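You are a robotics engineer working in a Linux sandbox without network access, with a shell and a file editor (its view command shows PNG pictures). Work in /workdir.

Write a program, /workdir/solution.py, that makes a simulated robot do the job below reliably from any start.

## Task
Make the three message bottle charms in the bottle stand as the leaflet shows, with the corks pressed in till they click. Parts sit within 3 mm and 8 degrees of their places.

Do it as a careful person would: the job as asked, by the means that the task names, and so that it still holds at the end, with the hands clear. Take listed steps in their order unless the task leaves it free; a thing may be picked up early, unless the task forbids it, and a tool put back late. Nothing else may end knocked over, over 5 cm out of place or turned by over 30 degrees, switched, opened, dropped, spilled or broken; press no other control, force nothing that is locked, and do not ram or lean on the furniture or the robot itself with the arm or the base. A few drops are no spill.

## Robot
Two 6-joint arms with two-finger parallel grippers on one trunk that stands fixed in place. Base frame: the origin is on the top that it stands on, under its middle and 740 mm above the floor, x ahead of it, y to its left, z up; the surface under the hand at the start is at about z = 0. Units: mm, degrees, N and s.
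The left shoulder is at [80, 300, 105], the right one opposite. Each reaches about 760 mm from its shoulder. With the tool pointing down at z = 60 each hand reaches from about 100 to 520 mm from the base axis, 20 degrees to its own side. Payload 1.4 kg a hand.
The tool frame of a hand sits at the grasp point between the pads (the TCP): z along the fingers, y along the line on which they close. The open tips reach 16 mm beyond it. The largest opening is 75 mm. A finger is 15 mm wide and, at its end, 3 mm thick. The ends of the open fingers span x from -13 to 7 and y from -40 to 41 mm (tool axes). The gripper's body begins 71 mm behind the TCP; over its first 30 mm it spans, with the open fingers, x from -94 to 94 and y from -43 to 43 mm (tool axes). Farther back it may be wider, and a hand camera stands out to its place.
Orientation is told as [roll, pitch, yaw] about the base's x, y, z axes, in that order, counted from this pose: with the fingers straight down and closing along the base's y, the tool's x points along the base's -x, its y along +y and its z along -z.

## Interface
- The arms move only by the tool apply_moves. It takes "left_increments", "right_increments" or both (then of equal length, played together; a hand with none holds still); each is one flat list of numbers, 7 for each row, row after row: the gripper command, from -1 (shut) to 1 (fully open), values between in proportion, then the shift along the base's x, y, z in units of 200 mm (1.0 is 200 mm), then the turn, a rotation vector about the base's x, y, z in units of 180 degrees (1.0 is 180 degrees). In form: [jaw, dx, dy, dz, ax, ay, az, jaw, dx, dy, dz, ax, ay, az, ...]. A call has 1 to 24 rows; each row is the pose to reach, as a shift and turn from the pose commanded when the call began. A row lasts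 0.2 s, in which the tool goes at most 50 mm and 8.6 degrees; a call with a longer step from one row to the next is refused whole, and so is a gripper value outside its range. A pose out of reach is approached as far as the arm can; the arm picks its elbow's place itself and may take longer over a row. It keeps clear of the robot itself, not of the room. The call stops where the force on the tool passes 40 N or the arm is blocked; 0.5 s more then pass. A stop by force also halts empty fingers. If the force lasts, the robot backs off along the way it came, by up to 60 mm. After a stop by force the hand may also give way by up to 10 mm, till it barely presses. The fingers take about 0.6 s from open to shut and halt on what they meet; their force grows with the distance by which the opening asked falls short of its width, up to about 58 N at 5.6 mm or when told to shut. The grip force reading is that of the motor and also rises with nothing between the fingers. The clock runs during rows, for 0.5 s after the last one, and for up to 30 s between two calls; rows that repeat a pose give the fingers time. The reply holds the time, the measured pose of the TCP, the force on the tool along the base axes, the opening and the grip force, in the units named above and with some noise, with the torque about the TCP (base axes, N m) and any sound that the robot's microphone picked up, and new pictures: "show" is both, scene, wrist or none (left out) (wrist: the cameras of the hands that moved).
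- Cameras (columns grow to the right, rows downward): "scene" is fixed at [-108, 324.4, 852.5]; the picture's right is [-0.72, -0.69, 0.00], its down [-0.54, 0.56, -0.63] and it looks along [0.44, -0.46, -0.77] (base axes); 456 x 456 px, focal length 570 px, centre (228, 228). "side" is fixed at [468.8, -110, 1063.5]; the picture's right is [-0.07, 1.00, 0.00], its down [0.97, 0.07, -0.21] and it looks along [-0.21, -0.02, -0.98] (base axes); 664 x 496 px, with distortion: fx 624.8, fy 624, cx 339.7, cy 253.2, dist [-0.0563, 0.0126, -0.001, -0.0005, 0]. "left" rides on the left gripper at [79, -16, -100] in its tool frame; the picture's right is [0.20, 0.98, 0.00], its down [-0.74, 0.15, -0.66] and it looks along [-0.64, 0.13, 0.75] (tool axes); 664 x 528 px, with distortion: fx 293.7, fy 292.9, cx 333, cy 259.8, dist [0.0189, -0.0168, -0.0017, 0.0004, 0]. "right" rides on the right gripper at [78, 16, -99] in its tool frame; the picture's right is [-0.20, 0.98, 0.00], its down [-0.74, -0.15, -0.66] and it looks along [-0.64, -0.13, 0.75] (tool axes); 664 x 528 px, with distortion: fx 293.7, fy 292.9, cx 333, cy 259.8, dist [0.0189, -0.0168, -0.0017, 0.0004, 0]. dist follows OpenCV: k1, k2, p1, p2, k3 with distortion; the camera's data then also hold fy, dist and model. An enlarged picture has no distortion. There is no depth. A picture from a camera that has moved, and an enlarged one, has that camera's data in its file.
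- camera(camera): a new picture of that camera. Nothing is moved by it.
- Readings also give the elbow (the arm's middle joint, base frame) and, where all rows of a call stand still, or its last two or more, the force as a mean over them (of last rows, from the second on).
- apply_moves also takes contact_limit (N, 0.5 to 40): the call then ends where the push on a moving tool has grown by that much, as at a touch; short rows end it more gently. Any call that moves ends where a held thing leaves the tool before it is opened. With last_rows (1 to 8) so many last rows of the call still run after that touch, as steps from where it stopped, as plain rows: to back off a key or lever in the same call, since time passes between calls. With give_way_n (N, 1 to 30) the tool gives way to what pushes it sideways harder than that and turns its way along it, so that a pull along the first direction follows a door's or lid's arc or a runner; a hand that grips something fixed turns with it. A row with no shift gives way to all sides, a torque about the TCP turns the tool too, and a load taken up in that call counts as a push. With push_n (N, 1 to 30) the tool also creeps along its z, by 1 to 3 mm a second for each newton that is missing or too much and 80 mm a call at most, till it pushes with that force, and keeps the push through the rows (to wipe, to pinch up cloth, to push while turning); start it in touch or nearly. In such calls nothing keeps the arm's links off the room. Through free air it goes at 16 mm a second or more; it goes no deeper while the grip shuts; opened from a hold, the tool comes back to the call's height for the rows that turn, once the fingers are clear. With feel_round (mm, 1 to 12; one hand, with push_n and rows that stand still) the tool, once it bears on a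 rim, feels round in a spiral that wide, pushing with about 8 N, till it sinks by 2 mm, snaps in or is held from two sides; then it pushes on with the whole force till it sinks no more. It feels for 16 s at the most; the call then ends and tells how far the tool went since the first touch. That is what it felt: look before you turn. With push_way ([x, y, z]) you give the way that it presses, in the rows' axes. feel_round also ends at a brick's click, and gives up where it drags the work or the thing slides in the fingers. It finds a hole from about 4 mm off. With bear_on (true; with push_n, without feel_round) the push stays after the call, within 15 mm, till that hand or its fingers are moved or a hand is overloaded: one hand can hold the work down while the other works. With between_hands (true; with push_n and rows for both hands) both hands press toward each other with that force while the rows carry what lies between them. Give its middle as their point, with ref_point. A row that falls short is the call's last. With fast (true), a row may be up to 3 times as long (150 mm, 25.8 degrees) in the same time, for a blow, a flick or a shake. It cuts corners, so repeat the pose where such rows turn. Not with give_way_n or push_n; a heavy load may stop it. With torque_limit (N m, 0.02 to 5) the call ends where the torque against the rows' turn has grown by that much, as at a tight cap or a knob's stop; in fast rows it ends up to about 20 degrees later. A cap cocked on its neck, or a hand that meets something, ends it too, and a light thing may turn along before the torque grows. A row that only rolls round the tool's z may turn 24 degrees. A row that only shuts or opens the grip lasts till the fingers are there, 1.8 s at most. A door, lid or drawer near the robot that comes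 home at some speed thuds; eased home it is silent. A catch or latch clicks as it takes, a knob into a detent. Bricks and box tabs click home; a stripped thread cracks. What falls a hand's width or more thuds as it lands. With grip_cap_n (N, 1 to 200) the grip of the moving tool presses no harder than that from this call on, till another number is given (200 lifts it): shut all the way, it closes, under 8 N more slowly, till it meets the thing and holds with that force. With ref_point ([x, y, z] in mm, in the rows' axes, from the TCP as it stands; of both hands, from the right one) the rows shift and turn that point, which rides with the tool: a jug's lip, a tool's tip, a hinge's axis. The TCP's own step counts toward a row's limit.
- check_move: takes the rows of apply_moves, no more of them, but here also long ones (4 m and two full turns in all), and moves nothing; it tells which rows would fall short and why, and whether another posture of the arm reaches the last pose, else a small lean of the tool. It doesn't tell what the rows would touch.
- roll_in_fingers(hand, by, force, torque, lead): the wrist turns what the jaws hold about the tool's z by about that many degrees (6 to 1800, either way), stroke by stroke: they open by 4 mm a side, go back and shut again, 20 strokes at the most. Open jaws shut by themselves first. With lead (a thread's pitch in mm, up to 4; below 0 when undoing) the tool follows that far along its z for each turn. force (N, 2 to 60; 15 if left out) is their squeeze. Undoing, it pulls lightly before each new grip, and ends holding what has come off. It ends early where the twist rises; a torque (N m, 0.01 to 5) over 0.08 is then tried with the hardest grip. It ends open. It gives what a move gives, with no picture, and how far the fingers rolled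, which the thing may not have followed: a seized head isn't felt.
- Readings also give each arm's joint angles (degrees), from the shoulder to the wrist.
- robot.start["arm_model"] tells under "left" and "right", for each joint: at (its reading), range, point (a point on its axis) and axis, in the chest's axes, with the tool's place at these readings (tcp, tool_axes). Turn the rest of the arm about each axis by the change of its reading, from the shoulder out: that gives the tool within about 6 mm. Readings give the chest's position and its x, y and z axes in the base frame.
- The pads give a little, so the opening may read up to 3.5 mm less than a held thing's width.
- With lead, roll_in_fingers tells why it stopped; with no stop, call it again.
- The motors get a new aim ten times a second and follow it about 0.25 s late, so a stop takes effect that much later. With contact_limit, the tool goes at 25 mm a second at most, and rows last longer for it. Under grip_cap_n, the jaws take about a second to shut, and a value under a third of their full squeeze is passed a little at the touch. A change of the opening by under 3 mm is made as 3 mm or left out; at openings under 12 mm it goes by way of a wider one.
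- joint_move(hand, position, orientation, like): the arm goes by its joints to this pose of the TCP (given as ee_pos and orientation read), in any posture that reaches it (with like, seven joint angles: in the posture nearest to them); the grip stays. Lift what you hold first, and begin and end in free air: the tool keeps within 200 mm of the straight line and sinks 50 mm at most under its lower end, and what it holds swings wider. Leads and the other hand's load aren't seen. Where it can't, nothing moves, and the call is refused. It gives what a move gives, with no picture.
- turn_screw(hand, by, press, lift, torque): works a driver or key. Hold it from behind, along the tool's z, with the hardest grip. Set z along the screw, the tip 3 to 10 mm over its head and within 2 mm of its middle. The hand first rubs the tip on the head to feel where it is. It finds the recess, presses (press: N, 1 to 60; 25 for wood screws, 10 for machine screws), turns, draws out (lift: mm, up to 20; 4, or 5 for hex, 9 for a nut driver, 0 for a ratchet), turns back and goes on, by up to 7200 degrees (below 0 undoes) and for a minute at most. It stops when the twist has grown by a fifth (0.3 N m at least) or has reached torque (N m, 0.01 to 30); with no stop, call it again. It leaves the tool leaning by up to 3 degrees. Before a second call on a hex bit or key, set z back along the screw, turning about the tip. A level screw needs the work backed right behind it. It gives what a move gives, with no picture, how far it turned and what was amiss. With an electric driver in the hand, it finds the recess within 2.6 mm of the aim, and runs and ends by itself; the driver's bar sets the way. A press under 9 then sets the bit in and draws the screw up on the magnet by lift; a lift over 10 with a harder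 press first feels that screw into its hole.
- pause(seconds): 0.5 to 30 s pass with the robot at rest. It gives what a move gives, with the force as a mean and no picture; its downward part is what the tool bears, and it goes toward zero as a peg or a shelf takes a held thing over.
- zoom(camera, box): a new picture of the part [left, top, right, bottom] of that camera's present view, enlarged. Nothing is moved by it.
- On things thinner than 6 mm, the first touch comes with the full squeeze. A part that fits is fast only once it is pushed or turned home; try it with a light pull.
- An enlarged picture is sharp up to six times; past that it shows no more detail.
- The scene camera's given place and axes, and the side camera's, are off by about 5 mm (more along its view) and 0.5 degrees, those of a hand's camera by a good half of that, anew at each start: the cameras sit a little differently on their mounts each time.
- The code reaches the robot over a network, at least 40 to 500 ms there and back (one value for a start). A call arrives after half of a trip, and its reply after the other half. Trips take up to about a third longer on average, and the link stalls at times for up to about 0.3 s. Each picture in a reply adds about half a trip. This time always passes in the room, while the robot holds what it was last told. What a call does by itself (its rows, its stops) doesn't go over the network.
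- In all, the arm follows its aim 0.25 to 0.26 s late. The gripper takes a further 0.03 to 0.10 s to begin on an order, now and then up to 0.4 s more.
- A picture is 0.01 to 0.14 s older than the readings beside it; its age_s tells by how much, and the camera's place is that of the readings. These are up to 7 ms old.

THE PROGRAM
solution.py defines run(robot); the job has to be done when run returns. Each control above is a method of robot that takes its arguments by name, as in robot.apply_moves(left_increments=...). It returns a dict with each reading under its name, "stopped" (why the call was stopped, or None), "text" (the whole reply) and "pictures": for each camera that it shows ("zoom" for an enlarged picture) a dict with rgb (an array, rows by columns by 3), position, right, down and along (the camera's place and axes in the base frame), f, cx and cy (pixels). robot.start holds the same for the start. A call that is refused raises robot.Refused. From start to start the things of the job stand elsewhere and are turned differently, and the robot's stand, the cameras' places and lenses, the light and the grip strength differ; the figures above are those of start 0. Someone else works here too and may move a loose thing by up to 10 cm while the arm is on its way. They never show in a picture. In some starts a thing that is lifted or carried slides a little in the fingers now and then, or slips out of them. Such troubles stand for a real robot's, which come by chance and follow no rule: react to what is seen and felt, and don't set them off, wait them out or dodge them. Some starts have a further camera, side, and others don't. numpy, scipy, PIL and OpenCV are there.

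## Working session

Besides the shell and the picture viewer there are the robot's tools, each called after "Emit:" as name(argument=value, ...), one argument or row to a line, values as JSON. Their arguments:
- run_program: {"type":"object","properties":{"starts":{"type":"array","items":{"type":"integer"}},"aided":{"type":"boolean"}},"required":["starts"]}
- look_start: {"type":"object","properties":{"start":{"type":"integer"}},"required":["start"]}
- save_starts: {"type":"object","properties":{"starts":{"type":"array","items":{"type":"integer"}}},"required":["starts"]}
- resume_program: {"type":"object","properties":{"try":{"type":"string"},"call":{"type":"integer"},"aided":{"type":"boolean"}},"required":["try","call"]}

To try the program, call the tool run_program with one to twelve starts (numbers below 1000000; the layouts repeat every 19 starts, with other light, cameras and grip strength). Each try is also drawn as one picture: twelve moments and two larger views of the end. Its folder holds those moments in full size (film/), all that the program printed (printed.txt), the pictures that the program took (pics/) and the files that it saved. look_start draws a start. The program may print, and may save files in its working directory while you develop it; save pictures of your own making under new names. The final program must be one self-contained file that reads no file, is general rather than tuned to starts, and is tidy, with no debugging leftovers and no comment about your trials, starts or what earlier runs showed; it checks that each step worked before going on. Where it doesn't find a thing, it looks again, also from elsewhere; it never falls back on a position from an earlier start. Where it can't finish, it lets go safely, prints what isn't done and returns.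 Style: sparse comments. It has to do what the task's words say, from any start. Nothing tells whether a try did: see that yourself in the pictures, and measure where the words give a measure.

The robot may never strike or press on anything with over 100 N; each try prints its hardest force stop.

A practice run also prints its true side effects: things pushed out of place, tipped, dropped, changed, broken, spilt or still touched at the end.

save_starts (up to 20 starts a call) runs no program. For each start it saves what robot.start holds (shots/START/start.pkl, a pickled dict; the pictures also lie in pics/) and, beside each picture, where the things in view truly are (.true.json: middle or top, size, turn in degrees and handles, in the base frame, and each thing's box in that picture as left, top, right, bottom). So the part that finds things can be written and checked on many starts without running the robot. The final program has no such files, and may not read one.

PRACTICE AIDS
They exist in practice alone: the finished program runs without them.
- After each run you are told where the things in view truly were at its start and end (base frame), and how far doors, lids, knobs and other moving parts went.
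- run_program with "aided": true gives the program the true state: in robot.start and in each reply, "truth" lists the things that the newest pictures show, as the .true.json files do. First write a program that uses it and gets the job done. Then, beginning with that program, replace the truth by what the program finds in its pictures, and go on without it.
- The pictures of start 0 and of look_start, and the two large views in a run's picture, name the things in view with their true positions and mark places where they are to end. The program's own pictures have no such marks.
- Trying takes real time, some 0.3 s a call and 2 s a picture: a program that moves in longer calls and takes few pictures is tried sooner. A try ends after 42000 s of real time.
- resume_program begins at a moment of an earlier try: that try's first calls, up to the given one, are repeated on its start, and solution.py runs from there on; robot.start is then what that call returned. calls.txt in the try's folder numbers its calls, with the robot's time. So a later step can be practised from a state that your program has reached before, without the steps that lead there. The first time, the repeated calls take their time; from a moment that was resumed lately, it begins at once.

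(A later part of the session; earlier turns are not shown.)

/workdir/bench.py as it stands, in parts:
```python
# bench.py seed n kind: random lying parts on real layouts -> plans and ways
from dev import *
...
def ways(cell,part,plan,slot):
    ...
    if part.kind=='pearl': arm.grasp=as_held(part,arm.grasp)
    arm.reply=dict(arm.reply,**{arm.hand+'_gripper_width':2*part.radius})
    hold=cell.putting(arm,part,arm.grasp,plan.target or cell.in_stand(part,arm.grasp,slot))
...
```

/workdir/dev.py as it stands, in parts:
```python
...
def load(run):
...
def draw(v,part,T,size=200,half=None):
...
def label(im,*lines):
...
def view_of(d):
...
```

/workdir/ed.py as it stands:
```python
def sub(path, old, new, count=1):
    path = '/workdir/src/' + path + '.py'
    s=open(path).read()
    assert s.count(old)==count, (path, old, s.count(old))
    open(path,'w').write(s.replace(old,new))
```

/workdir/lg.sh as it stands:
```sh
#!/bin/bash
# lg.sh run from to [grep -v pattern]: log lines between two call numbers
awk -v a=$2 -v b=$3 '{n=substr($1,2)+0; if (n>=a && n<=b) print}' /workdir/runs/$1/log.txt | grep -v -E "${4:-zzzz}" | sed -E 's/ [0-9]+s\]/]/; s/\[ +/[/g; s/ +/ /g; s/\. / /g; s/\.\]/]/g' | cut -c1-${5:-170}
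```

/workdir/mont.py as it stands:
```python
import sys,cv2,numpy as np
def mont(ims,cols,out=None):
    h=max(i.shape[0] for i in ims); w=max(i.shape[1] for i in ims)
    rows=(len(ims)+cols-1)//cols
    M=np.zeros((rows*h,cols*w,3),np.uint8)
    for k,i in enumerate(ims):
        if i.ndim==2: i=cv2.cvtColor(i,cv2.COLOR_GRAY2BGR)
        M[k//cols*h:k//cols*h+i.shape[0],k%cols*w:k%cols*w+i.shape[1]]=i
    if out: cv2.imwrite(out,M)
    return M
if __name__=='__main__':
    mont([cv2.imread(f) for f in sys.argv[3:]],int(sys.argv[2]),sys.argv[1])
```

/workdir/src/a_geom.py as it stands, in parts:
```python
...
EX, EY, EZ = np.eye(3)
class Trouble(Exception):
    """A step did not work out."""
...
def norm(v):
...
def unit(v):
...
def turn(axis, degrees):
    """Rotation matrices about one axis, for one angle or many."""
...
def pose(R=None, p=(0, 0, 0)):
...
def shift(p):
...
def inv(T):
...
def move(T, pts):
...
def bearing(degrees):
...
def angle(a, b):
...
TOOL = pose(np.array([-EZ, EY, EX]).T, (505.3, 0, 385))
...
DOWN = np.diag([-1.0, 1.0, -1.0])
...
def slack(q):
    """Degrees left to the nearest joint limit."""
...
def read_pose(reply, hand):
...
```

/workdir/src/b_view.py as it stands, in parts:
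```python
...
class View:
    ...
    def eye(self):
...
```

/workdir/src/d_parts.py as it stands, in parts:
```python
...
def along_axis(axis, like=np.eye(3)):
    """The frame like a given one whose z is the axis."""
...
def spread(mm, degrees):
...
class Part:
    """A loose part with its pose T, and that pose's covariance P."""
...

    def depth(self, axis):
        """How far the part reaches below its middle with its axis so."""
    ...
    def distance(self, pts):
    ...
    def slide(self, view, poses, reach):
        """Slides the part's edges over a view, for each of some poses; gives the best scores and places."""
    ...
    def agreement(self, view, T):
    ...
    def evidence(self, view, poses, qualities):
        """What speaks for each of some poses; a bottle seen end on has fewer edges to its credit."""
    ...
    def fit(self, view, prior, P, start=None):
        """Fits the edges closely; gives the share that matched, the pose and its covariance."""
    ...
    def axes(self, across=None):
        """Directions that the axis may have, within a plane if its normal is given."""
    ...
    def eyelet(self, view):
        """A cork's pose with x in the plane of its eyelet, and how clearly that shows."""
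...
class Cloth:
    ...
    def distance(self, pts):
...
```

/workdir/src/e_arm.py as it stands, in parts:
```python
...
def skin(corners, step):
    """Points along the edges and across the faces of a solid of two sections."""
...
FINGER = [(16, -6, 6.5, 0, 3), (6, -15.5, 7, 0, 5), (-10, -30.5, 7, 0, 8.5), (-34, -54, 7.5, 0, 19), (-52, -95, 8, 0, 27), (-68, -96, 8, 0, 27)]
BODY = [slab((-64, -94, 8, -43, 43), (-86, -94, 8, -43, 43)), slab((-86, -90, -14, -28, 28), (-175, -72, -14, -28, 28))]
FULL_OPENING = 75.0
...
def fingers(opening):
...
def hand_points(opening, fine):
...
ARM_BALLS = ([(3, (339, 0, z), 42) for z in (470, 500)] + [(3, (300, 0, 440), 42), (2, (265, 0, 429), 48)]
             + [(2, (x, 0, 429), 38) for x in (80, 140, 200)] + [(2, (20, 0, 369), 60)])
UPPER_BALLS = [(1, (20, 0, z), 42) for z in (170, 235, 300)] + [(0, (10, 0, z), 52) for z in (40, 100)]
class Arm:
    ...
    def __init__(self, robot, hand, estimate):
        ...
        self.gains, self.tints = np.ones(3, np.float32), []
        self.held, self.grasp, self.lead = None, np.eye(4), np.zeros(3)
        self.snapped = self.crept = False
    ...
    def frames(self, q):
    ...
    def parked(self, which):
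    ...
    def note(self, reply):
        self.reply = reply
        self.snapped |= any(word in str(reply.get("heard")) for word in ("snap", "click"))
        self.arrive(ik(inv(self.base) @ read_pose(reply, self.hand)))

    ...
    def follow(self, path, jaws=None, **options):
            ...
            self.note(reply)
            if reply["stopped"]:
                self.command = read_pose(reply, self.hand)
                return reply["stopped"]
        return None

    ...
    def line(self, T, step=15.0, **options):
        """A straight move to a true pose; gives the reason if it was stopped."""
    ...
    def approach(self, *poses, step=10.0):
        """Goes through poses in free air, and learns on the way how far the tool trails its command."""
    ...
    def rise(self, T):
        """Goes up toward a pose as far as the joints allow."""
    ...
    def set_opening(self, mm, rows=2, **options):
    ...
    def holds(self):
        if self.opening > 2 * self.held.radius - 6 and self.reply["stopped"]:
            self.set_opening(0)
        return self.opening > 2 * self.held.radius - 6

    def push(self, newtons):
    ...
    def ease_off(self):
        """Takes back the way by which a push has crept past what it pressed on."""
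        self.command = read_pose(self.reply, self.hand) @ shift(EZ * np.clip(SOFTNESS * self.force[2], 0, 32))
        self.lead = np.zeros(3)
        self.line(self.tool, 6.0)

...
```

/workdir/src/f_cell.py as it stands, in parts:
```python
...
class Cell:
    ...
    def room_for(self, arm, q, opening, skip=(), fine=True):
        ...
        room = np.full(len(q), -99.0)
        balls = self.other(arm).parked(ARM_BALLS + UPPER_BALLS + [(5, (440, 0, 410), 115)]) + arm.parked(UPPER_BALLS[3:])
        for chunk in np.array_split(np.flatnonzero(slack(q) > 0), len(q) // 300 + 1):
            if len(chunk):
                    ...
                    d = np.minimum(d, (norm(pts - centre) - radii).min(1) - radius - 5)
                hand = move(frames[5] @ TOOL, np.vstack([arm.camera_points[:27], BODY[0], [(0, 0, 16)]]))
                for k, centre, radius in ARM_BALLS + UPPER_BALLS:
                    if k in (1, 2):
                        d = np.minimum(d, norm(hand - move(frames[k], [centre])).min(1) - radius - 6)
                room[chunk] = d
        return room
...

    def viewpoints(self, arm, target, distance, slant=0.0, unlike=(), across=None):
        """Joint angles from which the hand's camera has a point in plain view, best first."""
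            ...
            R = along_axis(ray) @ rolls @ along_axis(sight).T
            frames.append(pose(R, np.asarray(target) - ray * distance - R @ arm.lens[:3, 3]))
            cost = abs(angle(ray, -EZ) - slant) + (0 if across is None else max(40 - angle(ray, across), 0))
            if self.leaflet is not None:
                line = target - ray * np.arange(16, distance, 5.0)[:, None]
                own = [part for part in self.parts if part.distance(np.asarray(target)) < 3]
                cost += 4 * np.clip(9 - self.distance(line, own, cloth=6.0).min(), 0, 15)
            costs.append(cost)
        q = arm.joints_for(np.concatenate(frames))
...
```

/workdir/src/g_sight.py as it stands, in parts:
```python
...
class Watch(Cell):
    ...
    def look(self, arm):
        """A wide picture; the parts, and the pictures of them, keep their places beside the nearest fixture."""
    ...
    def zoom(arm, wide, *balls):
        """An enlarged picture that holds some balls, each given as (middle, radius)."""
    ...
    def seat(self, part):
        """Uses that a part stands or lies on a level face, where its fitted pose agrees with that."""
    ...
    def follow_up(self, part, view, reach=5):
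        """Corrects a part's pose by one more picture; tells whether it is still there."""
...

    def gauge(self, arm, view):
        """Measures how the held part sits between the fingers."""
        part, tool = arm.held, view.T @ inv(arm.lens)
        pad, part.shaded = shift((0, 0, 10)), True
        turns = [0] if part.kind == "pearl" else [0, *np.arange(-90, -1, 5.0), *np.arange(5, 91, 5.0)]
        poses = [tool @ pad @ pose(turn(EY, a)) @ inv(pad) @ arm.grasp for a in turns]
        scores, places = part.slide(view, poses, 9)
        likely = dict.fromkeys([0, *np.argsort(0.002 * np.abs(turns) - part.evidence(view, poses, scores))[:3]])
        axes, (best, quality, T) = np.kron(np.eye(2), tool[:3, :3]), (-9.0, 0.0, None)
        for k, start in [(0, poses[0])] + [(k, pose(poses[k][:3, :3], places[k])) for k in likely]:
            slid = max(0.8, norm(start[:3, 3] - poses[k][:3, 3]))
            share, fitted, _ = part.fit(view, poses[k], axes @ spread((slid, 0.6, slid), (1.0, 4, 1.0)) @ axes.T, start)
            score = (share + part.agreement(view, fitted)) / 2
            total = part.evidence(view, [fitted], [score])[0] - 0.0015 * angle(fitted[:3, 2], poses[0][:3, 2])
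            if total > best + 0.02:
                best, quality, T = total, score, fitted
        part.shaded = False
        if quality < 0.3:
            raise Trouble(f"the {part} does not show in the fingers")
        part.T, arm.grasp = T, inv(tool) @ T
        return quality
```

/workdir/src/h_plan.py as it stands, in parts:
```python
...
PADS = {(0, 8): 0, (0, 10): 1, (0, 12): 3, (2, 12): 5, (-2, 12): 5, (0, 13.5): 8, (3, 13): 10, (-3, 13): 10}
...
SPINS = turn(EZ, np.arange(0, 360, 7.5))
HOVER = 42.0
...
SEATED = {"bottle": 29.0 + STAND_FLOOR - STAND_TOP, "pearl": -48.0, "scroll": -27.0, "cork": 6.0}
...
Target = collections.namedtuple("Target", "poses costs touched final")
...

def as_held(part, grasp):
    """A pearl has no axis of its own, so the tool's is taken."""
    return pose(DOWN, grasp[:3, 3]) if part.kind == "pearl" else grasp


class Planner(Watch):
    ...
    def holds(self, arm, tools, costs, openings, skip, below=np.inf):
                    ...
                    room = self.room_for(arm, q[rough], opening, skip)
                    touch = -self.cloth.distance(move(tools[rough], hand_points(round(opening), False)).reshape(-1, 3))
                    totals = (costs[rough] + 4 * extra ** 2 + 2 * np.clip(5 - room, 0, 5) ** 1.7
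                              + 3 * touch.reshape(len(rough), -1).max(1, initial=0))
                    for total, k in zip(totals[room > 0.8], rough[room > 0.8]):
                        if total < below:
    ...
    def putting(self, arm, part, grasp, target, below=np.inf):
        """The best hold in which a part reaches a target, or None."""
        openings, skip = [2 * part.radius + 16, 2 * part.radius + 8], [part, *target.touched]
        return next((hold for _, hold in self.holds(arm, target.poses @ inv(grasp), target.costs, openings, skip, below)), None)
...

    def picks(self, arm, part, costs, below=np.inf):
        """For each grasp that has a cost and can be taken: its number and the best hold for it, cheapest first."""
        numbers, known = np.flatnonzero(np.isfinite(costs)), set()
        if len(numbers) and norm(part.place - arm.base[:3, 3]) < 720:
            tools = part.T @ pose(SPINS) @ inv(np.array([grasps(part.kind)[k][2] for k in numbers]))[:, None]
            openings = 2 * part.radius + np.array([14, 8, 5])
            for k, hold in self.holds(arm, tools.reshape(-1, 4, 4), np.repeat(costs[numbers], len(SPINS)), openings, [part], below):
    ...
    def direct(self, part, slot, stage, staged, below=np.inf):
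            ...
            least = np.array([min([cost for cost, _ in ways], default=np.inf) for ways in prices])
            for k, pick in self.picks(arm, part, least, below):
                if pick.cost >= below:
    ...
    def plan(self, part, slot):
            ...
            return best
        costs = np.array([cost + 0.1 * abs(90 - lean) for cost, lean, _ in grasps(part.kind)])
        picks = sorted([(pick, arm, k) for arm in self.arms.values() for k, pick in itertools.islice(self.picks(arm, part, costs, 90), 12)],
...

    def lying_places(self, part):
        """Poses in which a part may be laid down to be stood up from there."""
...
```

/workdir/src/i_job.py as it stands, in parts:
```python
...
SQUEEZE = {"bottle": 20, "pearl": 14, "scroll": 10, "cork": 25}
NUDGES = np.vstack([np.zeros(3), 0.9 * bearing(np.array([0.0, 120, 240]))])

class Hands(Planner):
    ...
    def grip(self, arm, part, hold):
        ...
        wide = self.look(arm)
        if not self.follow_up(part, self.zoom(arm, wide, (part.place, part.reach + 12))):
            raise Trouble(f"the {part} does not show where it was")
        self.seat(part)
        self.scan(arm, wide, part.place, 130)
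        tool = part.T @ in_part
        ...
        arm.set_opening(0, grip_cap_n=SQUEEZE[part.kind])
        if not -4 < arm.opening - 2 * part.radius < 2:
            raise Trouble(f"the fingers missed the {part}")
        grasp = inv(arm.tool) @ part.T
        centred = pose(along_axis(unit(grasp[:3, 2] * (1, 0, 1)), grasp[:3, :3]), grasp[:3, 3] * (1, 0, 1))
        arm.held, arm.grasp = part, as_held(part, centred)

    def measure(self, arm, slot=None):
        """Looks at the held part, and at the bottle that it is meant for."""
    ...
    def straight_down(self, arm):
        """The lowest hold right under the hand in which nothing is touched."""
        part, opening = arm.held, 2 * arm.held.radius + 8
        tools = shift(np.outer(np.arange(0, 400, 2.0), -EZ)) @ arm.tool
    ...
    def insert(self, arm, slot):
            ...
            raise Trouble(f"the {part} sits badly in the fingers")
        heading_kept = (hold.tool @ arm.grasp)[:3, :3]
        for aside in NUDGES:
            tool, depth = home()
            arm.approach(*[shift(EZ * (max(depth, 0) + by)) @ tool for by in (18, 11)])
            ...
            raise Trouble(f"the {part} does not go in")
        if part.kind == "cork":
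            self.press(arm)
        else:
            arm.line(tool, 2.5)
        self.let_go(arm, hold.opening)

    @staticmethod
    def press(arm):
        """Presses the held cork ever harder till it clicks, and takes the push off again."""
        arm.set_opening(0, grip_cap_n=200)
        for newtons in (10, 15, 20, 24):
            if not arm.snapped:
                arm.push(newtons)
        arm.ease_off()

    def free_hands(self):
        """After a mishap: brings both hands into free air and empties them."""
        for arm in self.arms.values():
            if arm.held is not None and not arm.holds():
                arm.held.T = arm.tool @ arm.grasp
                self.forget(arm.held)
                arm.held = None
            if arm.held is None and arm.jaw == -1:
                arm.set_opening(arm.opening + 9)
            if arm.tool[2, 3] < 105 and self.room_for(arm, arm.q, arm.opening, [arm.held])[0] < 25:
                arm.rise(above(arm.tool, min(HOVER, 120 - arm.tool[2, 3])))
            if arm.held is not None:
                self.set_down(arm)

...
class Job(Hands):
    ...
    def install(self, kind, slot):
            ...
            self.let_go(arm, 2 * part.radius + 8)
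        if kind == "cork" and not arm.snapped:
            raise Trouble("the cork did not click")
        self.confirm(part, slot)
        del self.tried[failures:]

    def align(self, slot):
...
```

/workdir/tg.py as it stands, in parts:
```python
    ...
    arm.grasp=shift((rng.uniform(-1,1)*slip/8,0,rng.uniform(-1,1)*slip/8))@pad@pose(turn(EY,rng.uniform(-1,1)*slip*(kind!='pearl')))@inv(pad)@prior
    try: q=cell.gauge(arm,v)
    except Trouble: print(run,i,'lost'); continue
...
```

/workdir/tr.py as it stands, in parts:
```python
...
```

View /workdir/v/a.png

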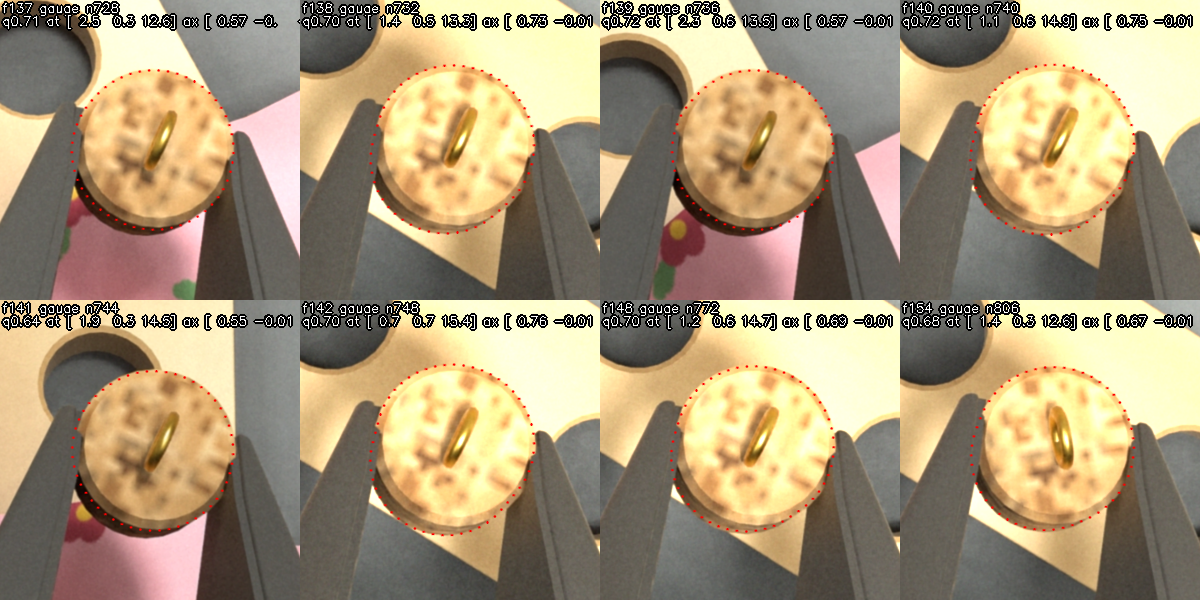

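```bash
cd /workdir; python3 - <<'EOF'
from ed import sub
s=open('src/g_sight.py').read(); a=s.index('    def gauge(self, arm, view):')
s=s[:a]+'''    def gauge(self, arm, view):
        """Measures how the held part sits between the fingers: as it was taken, unless it has clearly slid."""
        part, tool = arm.held, view.T @ inv(arm.lens)
        pad, axes, part.shaded = shift((0, 0, 10)), np.kron(np.eye(2), tool[:3, :3]), True
        turns = [0] if part.kind == "pearl" else [0, *np.arange(-90, -1, 6.0), *np.arange(6, 91, 6.0)]
        poses = [tool @ pad @ pose(turn(EY, a)) @ inv(pad) @ arm.taken for a in turns]
        scores, places = part.slide(view, poses, 9)
        likely = dict.fromkeys([0, *np.argsort(0.002 * np.abs(turns) - part.evidence(view, poses, scores))[:3]])
        fits = []
        for slid, k in [(False, 0)] + [(True, k) for k in likely]:
            start = pose(poses[k][:3, :3], places[k]) if slid else poses[0]
            mm = max(0.7, norm(start[:3, 3] - poses[k][:3, 3]))
            pitch = 3.0 if k or part.kind == "bottle" else 0.2
            share, T, _ = part.fit(view, poses[k], axes @ spread((mm, 0.6, mm), (0.6, pitch, 0.6)) @ axes.T, start)
            quality = (share + part.agreement(view, T)) / 2
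            toll = 0.03 * slid + 0.04 * (k > 0) + 0.0015 * angle(T[:3, 2], poses[0][:3, 2])
            fits.append((part.evidence(view, [T], [quality])[0] - toll, quality, slid, T))
        part.shaded = False
        _, quality, slid, T = max(fits, key=lambda fit: fit[0])
        if quality < 0.3:
            raise Trouble(f"the {part} does not show in the fingers")
        part.T, arm.grasp = T, inv(tool) @ T
        if slid:
            arm.taken = arm.grasp
        return quality
'''
open('src/g_sight.py','w').write(s)
sub('e_arm','self.held, self.grasp, self.lead = None, np.eye(4), np.zeros(3)','self.held, self.taken, self.grasp, self.lead = None, np.eye(4), np.eye(4), np.zeros(3)')
sub('i_job','''        arm.held, arm.grasp = part, as_held(part, centred)
''','''        arm.held = part
        arm.taken = arm.grasp = as_held(part, centred)
''')
# sounds, shortfalls, own body
sub('e_arm','''        self.snapped |= any(word in str(reply.get("heard")) for word in ("snap", "click"))
''','''        for sound in re.findall("snap|click|pop", str(reply.get("heard"))):
            self.snapped = sound != "pop"
''')
sub('e_arm','''            if reply["stopped"]:
                self.command = read_pose(reply, self.hand)
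                return reply["stopped"]
''','''            short = re.findall(r"short by ([\\d.]+) mm", reply["text"])
            if reply["stopped"] or max(map(float, short), default=0) > 2.5:
                self.command = read_pose(reply, self.hand)
                return reply["stopped"] or "the pose is out of reach"
''')
sub('e_arm','''        """Takes back the way by which a push has crept past what it pressed on."""''','''        """Takes back most of the way by which a push has crept past what it pressed on."""''')
sub('e_arm','''        self.line(self.tool, 6.0)''','''        self.line(self.tool @ shift(EZ * 4), 6.0)''')
sub('f_cell','''ARM_BALLS + UPPER_BALLS + [(5, (440, 0, 410), 115)]) + arm.parked(UPPER_BALLS[3:])''','''ARM_BALLS + UPPER_BALLS + [(5, (440, 0, 410), 115)])''')
sub('f_cell','''                hand = move(frames[5] @ TOOL, np.vstack([arm.camera_points[:27], BODY[0], [(0, 0, 16)]]))
                for k, centre, radius in ARM_BALLS + UPPER_BALLS:
                    if k in (1, 2):
                        d = np.minimum(d, norm(hand - move(frames[k], [centre])).min(1) - radius - 6)
''','''                hand = move(frames[5] @ TOOL, np.vstack([arm.camera_points[:27], skin(BODY[0], 45), [(0, 0, 16)]]))
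                for k, centre, radius in ARM_BALLS + UPPER_BALLS:
                    if k < 3:
                        d = np.minimum(d, norm(hand - move(frames[k], [centre])).min(1) - radius - (6 if k else 30))
''')
sub('f_cell','''        for chunk in np.array_split(np.flatnonzero(slack(q) > 0)''','''        for chunk in np.array_split(np.flatnonzero(slack(q) > 0)''')
# pressing
sub('i_job','''        if part.kind == "cork":
            self.press(arm)
        else:
            arm.line(tool, 2.5)
        self.let_go(arm, hold.opening)

    @staticmethod
    def press(arm):
        """Presses the held cork ever harder till it clicks, and takes the push off again."""
        arm.set_opening(0, grip_cap_n=200)
        for newtons in (10, 15, 20, 24):
            if not arm.snapped:
                arm.push(newtons)
        arm.ease_off()
''','''        if part.kind == "cork":
            arm.set_opening(0, grip_cap_n=200)
            self.press(arm, IN_GRIP)
        else:
            arm.line(tool, 2.5)
        self.let_go(arm, hold.opening)

    @staticmethod
    def press(arm, forces):
        """Presses ever harder till the cork clicks, and takes the push off again."""
        for newtons in forces:
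            if not arm.snapped:
                arm.push(newtons)
        arm.ease_off()

    def press_on_top(self, arm, cork, slot):
        """Presses a cork that stands loose in its bottle with the fingertips, one on each side of the eyelet."""
        wide = self.look(arm)
        cork.T = pose(along_axis(EZ, cork.T[:3, :3]), self.mouth("cork", slot) + EZ * (SEATED["cork"] + 1))
        if not self.follow_up(cork, self.zoom(arm, wide, (cork.place, cork.reach + 12))):
            raise Trouble("the cork does not stand in its bottle")
        top = self.mouth("cork", slot) + EZ * (SEATED["cork"] + 7)
        tool = pose(along_axis(-EZ, arm.tool[:3, :3]), top) @ shift(-16 * EZ)
        arm.set_opening(10)
        arm.approach(*[shift(EZ * by) @ tool for by in (22, 14, 9, 1)])
        self.press(arm, ON_TOP)
        arm.rise(above(tool, HOVER))
''')
sub('i_job','''NUDGES = ''','''IN_GRIP, ON_TOP = (10, 15, 20, 24), (12, 20, 26, 30, 30)
NUDGES = ''')
sub('i_job','''        if kind == "cork" and not arm.snapped:
            raise Trouble("the cork did not click")
''','''        if kind == "cork" and not arm.snapped:
            self.press_on_top(arm, part, slot)
            if not arm.snapped:
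                raise Trouble("the cork did not click")
''')
sub('i_job','''        heading_kept = (hold.tool @ arm.grasp)[:3, :3]
''','''        heading_kept = (hold.tool @ arm.grasp)[:3, :3]
        self.tried.append(hold.tool)
''')
s=open('tg.py').read().replace("    try: q=cell","    arm.taken=arm.grasp\n    try: q=cell"); open('tg.py','w').write(s)
EOF
head -20 src/a_geom.py; cat b2.txt | tail -22
```

```text
import collections
import functools
import heapq
import itertools
import math

import cv2
import numpy as np
from scipy import ndimage
from scipy.spatial.transform import Rotation

EX, EY, EZ = np.eye(3)


class Trouble(Exception):
    """A step did not work out."""


# ---------------------------------------------------------------- geometry

018_start20 30 err [3.4 1.1 0.1] tilt 10 turned 11 endon 50 q0.51
018_start22 32 err [ 0.3 -0.1  2.1] tilt 12 turned 12 endon 60 q0.56
019_start19 25 err [-3.2 -0.9 -2.8] tilt 14 turned 14 endon 49 q0.50
019_start19 36 err [-0.7 -0.4  2.4] tilt 4 turned 6 endon 58 q0.49
019_start24 35 err [ 4.5  2.5 -1.3] tilt 6 turned 7 endon 13 q0.76
019_start32 32 err [ 9.1 -5.  -4.7] tilt 13 turned 15 endon 19 q0.74
019_start32 33 err [-1.   0.9 -1.4] tilt 7 turned 7 endon 20 q0.62
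019_start32 34 err [-2.1  1.3 -2.9] tilt 7 turned 7 endon 20 q0.62
019_start32 37 err [ 2.6 -8.5  4.1] tilt 15 turned 14 endon 20 q0.53
019_start32 84 err [ 3.3  0.6 -1.4] tilt 4 turned 5 endon 18 q0.67
019_start32 98 err [ 3.1 -1.9 -0.5] tilt 4 turned 6 endon 12 q0.81
019_start32 99 err [-1.7  1.5 -6. ] tilt 5 turned 12 endon 10 q0.60
019_start32 101 err [ 5.2 -2.3  0.1] tilt 5 turned 6 endon 10 q0.83
019_start32 102 err [0.  0.3 0.5] tilt 0 turned 6 endon 9 q0.80
019_start33 31 err [ 8.5 12.1 -2.8] tilt 24 turned 25 endon 19 q0.74
019_start33 38 err [ 4.3  3.5 -1.7] tilt 8 turned 9 endon 19 q0.66
019_start33 58 err [5.4 1.1 1.5] tilt 7 turned 7 endon 85 q0.63
019_start33 59 err [3.1 0.6 1.7] tilt 5 turned 7 endon 83 q0.63
019_start33 61 err [5.6 1.2 1.7] tilt 2 turned 5 endon 83 q0.64
019_start33 62 err [5.3 1.3 1.8] tilt 2 turned 5 endon 83 q0.62
019_start33 73 err [ 7.8 -2.2  1.4] tilt 19 turned 20 endon 34 q0.35
89 median [ 1.62  0.61  0.61 41.1   0.59] 90% [ 5.65  7.07  7.76 64.48  0.74]
```

```bash
cd /workdir; sed -i 's/^import math$/import math\nimport re/' src/a_geom.py; (python3 tg.py cork | tail -12 > b2.txt 2>&1 &) ; ./lg.sh 019_start24 570 600 'look|  line|jaw|command' 170; ./lg.sh 019_start33 600 612 'look|  line|jaw|command' 170;  python3 - <<'EOF'
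from dev import *
ims=[]
for run,cond in (('019_start24',lambda f:575<f['n']<600 and f['kind']=='cork'),('019_start33',lambda f:600<f['n']<612 and f['kind']=='cork')):
  V=load(run); F=pickle.load(open(f'runs/{run}/fits.pkl','rb'))
  for i,f in enumerate(F):
    if cond(f): ims.append(label(draw(view_of(V[f['view']]),Part('cork',None,f['T']),f['T'],300,half=32),f"f{i} {f['tag']} n{f['n']}",f['text'][:48]))
mont(ims[:8],4,'v/a.png')
EOF
```

```text
[570] gauge f110 cork [301.9 -233.6 54.5] [-0.96 -0.27 -0 ] q0.66 at [-0.1 -0.1 10.2] ax [1 0 0.01] err [-0.5 -0.3 -0.5] tilt 90/90
[578] follow f111 cork [304.3 -233.5 10.5] [-0.96 -0.27 -0 ] err [-1.2 -0.2 0.5] tilt 90/90
[578] seated [304.7 -233.4 9.8] err [-0.8 -0.2 -0.2] tilt 90/90
[578] PLAN cork [305 -233 10] [-0.96 -0.27 -0 ] right up cost 49 at [2 0 12] lean -44 open 33.5 3s
[582] NOFOLLOW f112 cork [304.7 -233.4 9.8] [-0.96 -0.27 -0 ] err [-0.8 -0.2 -0.2] tilt 90/90
[582] TROUBLE install cork 2 the cork does not show where it was
[583] BEGIN install cork 2 clock 928.1
[586] seen f113 cork [304.8 -233.4 10.3] [-0.96 -0.27 0.01] q0.99 c0.97 m0.053 k0.6 err [-0.6 -0.2 0.3] tilt 90/90
[586] seated [304.9 -233.7 9.8] err [-0.6 -0.5 -0.2] tilt 90/90
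[586] PLAN cork [305 -234 10] [-0.96 -0.27 0 ] right up cost 69 at [2 0 12] lean -44 open 33.5 3s
[590] NOFOLLOW f114 cork [304.9 -233.7 9.8] [-0.96 -0.27 0 ] err [-0.6 -0.5 -0.2] tilt 90/90
[590] TROUBLE install cork 2 the cork does not show where it was
[591] BEGIN install cork 2 clock 943.9
[594] seen f115 cork [304.5 -233.7 10 ] [-0.96 -0.26 -0 ] q0.98 c0.86 m0.059 k1.0 err [-1 -0.4 0 ] tilt 90/90
[594] seated [304.6 -233.7 9.8] err [-0.8 -0.4 -0.2] tilt 90/90
[594] PLAN cork [305 -234 10] [-0.96 -0.26 -0 ] right relay cost 58 at [0 0 12] lean -90 open 33.5 5s
[598] follow f116 cork [304.5 -233.4 10 ] [-0.96 -0.27 -0 ] err [-0.9 -0.1 -0 ] tilt 90/90
[598] seated [304.7 -233.3 9.8] err [-0.8 -0.1 -0.2] tilt 90/90
[607] PEER 2 v204 slant 1 ['bottle', 'pearl']
[607] seated [214.8 -354.7 43 ] err [1.3 0.8 0 ] tilt 0/3
[607] BEGIN install cork 0 clock 957.9
[610] seen f111 cork [236.7 -204.6 10.5] [1 -0.01 -0 ] q0.84 c0.75 m0.070 k1.0 err [0.2 0 0.5] tilt 90/90
[610] seated [236.5 -204.9 9.8] err [-0 -0.3 -0.2] tilt 90/90
[610] PLAN cork NONE
[610] TROUBLE install cork 0 no way to take the cork
[610] BEGIN install cork 1 clock 962.1
```

View /workdir/v/a.png

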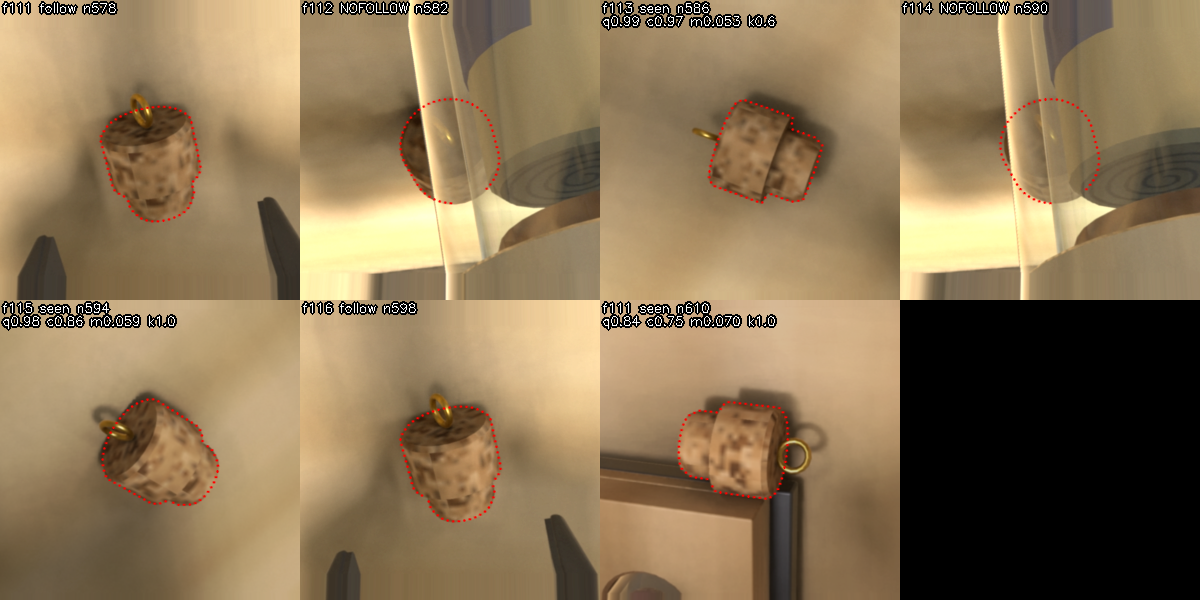

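```bash
cd /workdir; cat b2.txt; python3 tr.py 019_start32 fabric | head; ./lg.sh 019_start32 274 283 'look|NOT' 150;  ./lg.sh 019_start32 323 333 'look|NOT' 150; python3 - <<'EOF'
from dev import *
V=load('019_start32'); ims=[]
for d in V:
    if d['tag']=='wide' and d['n'] in (273,284,322,331): ims.append(cv2.resize(cv2.imread(d['file']),(440,350)))
mont(ims,4,'v/a.png'); print(len(ims))
EOF
```

```text
019_start32 139 err [ 0.  -0.5  0.4] tilt 9 turned 12 endon 14 q0.74
019_start32 153 err [ 0.  -0.3  2.2] tilt 9 turned 10 endon 12 q0.74
100 median [ 0.75  0.35  0.02 35.67  0.69] 90% [ 1.64  0.94  0.05 40.64  0.74]
v1 n5 floral fabric [288. 280.  22.] None None
v163 n435 floral fabric [281. 197.  26.] None None
[274] follow f58 bottle [380.8 185 19.6] [-0.07 0.94 -0.35] err [0.6 2.8 9.6] tilt 110/89
[274] seated [380.9 185.1 19.4] err [0.6 2.9 9.4] tilt 110/89
[276] line right left [-0.16 0.29 -1.79] 0.67 F [2.8 3.1 0 ] w 35.2
[277] line right left [-1.12 0.69 1.81] 0.47 F [0.4 0.9 0.2] w 35.2
[278] line right left [0.96 0.08 2.47] 0.20 F [1.2 3.6 0.2] w 35.2
[279] line right left [-0.45 -1.35 -1.31] 0.56 F [0.3 1.2 1.2] w 35.2
[280] jaw 0 {'grip_cap_n': 20} 0.0 45.0
[280] TROUBLE install bottle 1 the fingers missed the bottle
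[281] jaw 9.0 {} 9.9 0.0
[282] BEGIN install bottle 2 clock 482.6
[323] follow f66 bottle [379.9 187.1 12.9] [0.01 1 -0.01] err [-0.4 5 2.9] tilt 91/89
[323] seated [380.3 186.6 10.5] err [-0 4.5 0.5] tilt 90/89
[324] line left left [-1.62 -0.38 1.45] 0.20 F [1 -0.4 0.7] w 35.2
[325] line left left [-0.45 -0.15 0.21] 0.18 F [4.2 -3.2 -0.1] w 35.2
[326] line left left [0.94 -0.19 1.96] 0.34 F [0.3 0.3 0.5] w 35.2
[327] line left left [-1.16 0.28 0.56] 0.20 F [0.2 -1.1 0.7] w 35.2
[328] jaw 0 {'grip_cap_n': 20} 19.1 16.3
[329] command off [0.5 -1.4 4.3]
[330] command off [0.6 -2.9 -2.8]
[332] gauge f67 bottle [304 -170.8 53.4] [-0.91 -0.42 0.01] q0.62 at [9.2 0.1 10.7] ax [1 0 -0.02] err [0.1 0.2 -0.6] tilt 90/90
[333] line left left [0.96 1.05 1.55] 0.17 F [-1.1 2.4 -1.2] w 19.1
4
```

View /workdir/v/a.png

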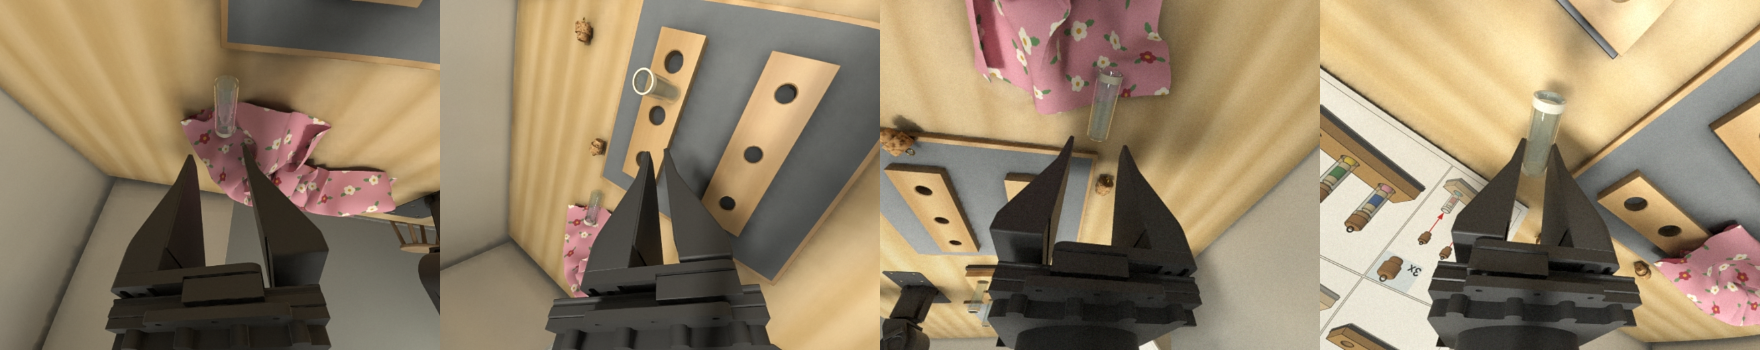

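```bash
cd /workdir; python3 - <<'EOF'
from ed import sub
sub('d_parts','''    def depth(self, axis):''','''    def width(self, grasp):
        """The size between the pads, with the part at a pose in the tool's frame."""
        return self.depth(EZ) + self.depth(-EZ) if abs(grasp[1, 2]) > 0.7 else 2 * self.radius

    def depth(self, axis):''')
sub('e_arm','''        if self.opening > 2 * self.held.radius - 6 and self.reply["stopped"]:
            self.set_opening(0)
        return self.opening > 2 * self.held.radius - 6''','''        least = 2 * self.held.radius - 6
        if self.opening > least and self.reply["stopped"]:
            self.set_opening(0)
        return self.opening > least''')
sub('h_plan','''def as_held(part, grasp):
    """A pearl has no axis of its own, so the tool's is taken."""
    return pose(DOWN, grasp[:3, 3]) if part.kind == "pearl" else grasp
''','''def end_grasps(kind):
    """Ways to pinch a lying part by its ends."""
    return [(20 + shallow, 90, pose(turn(EX, way), (x, 0, z - 2))) for way in (-90, 90) for (x, z), shallow in PADS.items()]


def as_held(part, grasp):
    """A grasp as the pads square it up; a pearl has no axis of its own, so the tool's is taken."""
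    axis = unit(grasp[:3, 2] * ((0, 1, 0) if abs(grasp[1, 2]) > 0.7 else (1, 0, 1)))
    return pose(DOWN if part.kind == "pearl" else along_axis(axis, grasp[:3, :3]), grasp[:3, 3] * (1, 0, 1))
''')
sub('h_plan','''                    touch = -self.cloth.distance(move(tools[rough], hand_points(round(opening), False)).reshape(-1, 3))
                    totals = (costs[rough] + 4 * extra ** 2 + 2 * np.clip(5 - room, 0, 5) ** 1.7
                              + 3 * touch.reshape(len(rough), -1).max(1, initial=0))
''','''                    swept = np.vstack([hand_points(round(opening), False), *fingers(openings[-1] - 6)[::len(FINGER) - 1]])
                    fabric = self.cloth.distance(move(tools[rough], swept).reshape(-1, 3)).reshape(len(rough), -1).min(1)
                    totals = costs[rough] + 4 * extra ** 2 + 2 * np.clip(5 - room, 0, 5) ** 1.7 + 3 * np.maximum(13 - fabric, 0)
''')
sub('h_plan','''        openings, skip = [2 * part.radius + 16, 2 * part.radius + 8], [part, *target.touched]''','''        openings, skip = np.minimum(part.width(grasp) + np.array([16, 8]), FULL_OPENING), [part, *target.touched]''')
sub('h_plan','''    def picks(self, arm, part, costs, below=np.inf):
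        """For each grasp that has a cost and can be taken: its number and the best hold for it, cheapest first."""''','''    def picks(self, arm, part, choice, costs, below=np.inf):
        """For each of some grasps that has a cost and can be taken: its number and the best hold for it, cheapest first."""''')
sub('h_plan','''inv(np.array([grasps(part.kind)[k][2] for k in numbers]))[:, None]
            openings = 2 * part.radius + np.array([14, 8, 5])''','''inv(np.array([choice[k][2] for k in numbers]))[:, None]
            openings = part.width(choice[0][2]) + np.array([14, 8, 5])''')
sub('h_plan','self.picks(arm, part, least, below)','self.picks(arm, part, grasps(part.kind), least, below)')
s=open('src/h_plan.py').read(); a=s.index('        costs = np.array([cost + 0.1 * abs(90 - lean)'); b=s.index('    def lying_places')
s=s[:a]+'''        spare = None
        for choice in (grasps(part.kind), end_grasps(part.kind)):
            below = np.inf if best is None else best.cost - 15
            for there, relay in self.relays(part, choice, below):
                here, part.T = part.T, there
                after = self.direct(part, slot, stage, staged, min(below - relay.cost, 75))
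                part.T, spare = here, spare or relay
                if after is not None:
                    return relay._replace(cost=relay.cost + after.cost)
        return best or spare

    def relays(self, part, choice, below):
        """Poses in which a lying part can be laid down again, each with the plan for that."""
        costs = np.array([cost + 0.1 * abs(90 - lean) for cost, lean, _ in choice])
        picks = [(pick, arm, k) for arm in self.arms.values()
                 for k, pick in itertools.islice(self.picks(arm, part, choice, costs, min(below, 130)), 12)]
        for there in self.lying_places(part) if picks else ():
            target = Target(there @ pose(SPINS), np.zeros(len(SPINS)), [], False)
            for pick, arm, k in sorted(picks, key=lambda row: row[0].cost):
                put = self.putting(arm, part, choice[k][2], target, min(below - pick.cost, 30))
                if put is not None:
                    yield there, Plan(pick.cost + put.cost, arm, pick, target)
                    break

'''+s[b:]
open('src/h_plan.py','w').write(s)
sub('i_job','''        if not self.follow_up(part, self.zoom(arm, wide, (part.place, part.reach + 12))):
            raise Trouble(f"the {part} does not show where it was")
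        self.seat(part)
''','''        if self.clear_view(wide.eye, part.place) > 2:
            if not self.follow_up(part, self.zoom(arm, wide, (part.place, part.reach + 12))):
                raise Trouble(f"the {part} does not show where it was")
            self.seat(part)
''')
sub('i_job','''        if not -4 < arm.opening - 2 * part.radius < 2:
            raise Trouble(f"the fingers missed the {part}")
        grasp = inv(arm.tool) @ part.T
        centred = pose(along_axis(unit(grasp[:3, 2] * (1, 0, 1)), grasp[:3, :3]), grasp[:3, 3] * (1, 0, 1))
        arm.held = part
        arm.taken = arm.grasp = as_held(part, centred)
''','''        grasp = as_held(part, inv(arm.tool) @ part.T)
        if not 2 * part.radius - 4 < arm.opening < part.width(grasp) + 2:
            raise Trouble(f"the fingers missed the {part}")
        arm.held, arm.taken, arm.grasp = part, grasp, grasp
''')
sub('i_job','part, opening = arm.held, 2 * arm.held.radius + 8','part, opening = arm.held, arm.opening + 8')
sub('f_cell','''    def viewpoints(self''','''    def clear_view(self, eye, target):
        """How far the line of sight to a point passes from everything but the part that is there."""
        line = target + unit(eye - target) * np.arange(16, norm(eye - target), 5.0)[:, None]
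        return self.distance(line, [part for part in self.parts if part.distance(target) < 3], cloth=6.0).min()

    def viewpoints(self''')
sub('f_cell','''                line = target - ray * np.arange(16, distance, 5.0)[:, None]
                own = [part for part in self.parts if part.distance(np.asarray(target)) < 3]
                cost += 4 * np.clip(9 - self.distance(line, own, cloth=6.0).min(), 0, 15)
''','''                cost += 4 * np.clip(9 - self.clear_view(target - ray * distance, target), 0, 15)
''')
sub('f_cell','np.asarray(target) - ray * distance - R','target - ray * distance - R')
s=open('bench.py').read().replace("2*part.radius})","part.width(arm.grasp)})"); open('bench.py','w').write(s)
EOF
cat > replan.py <<'EOF'
# replan.py run snapshot kind x y [slot]
from bench import *
cell=restore('runs/'+sys.argv[1],sys.argv[2]); at=np.array([*map(float,sys.argv[4:6]),10])
part=min([p for p in cell.parts if p.kind==sys.argv[3]],key=lambda p:norm(p.place-at)); slot=int(sys.argv[6]) if len(sys.argv)>6 else 0
cell.tried=[]
if len(sys.argv)>7: part.T=pose(along_axis(bearing(float(sys.argv[7]))),at)
t=time.time(); plan=cell.plan(part,slot); print(part.place,part.axis,'%.0fs'%(time.time()-t))
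if plan:
    g=inv(plan.pick.tool)@part.T; print(plan.arm.hand,plan.cost,plan.pick.cost,plan.pick.opening,'at',g[:3,3],'axis',g[:3,2],'toolz',plan.pick.tool[:3,2],'home' if plan.target is None else plan.target.poses[0][:3,2:].T,ways(cell,part,plan,slot))
    print('fabric',cell.cloth.distance(move(plan.pick.tool,hand_points(round(plan.pick.opening),False))).min())
EOF
ls runs/019_start33/*.pkl runs/019_start32/*.pkl | xargs -n1 basename | tr '\n' ' '; python3 replan.py 019_start33 noplan610 cork 238 -203;  python3 replan.py 019_start32 t280 bottle 380 182 1 90; python3 replan.py 019_start33 t252 bottle 351 139 2
```

```text
fits.pkl s212.pkl s253.pkl s282.pkl s315.pkl s400.pkl s418.pkl s455.pkl s51.pkl s560.pkl s589.pkl s620.pkl s649.pkl s680.pkl s711.pkl s82.pkl s854.pkl s921.pkl s924.pkl t199.pkl t253.pkl t280.pkl t387.pkl t417.pkl t455.pkl t547.pkl t710.pkl views.pkl fits.pkl noplan610.pkl noplan778.pkl noplan781.pkl noplan784.pkl noplan787.pkl noplan790.pkl s158.pkl s193.pkl s264.pkl s359.pkl s392.pkl s425.pkl s458.pkl s491.pkl s520.pkl s53.pkl s549.pkl s578.pkl s607.pkl s610.pkl s691.pkl s775.pkl s778.pkl s781.pkl s784.pkl s787.pkl s790.pkl s793.pkl s99.pkl t158.pkl t193.pkl t252.pkl t347.pkl t610.pkl t778.pkl t781.pkl t784.pkl t787.pkl t790.pkl views.pkl [ 236.47 -204.94    9.8 ] [ 1.   -0.01 -0.  ] 4s
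right 91.47756049782458 29.31500390035409 41.2 at [ 2. -0. 10.] axis [-0. -1.  0.] toolz [-0.   -0.03 -1.  ] [[  -0.72   -0.7    -0.  ]
 [ 304.   -304.      9.75]] ok
fabric 236.56979829994816
[380. 182.  10.] [0. 1. 0.] 3s
left 96.76188285735964 37.22246272329633 33.5 at [22.  0. 12.] axis [ 1. -0. -0.] toolz [ 0.  0. -1.] [[  -0.9    -0.43    0.  ]
 [ 304.   -184.     10.  ]] ok
fabric 9.999999999999943
[349.66 133.8   10.01] [0.19 0.98 0.  ] 4s
right 174.9184932403133 91.98712647410474 33.5 at [-17.66   0.    22.89] axis [-0.88 -0.    0.47] toolz [ 0.07  0.47 -0.88] [[  -0.02   -1.      0.  ]
 [ 304.   -304.     10.  ]] ok
fabric -1.8774041607366954
```

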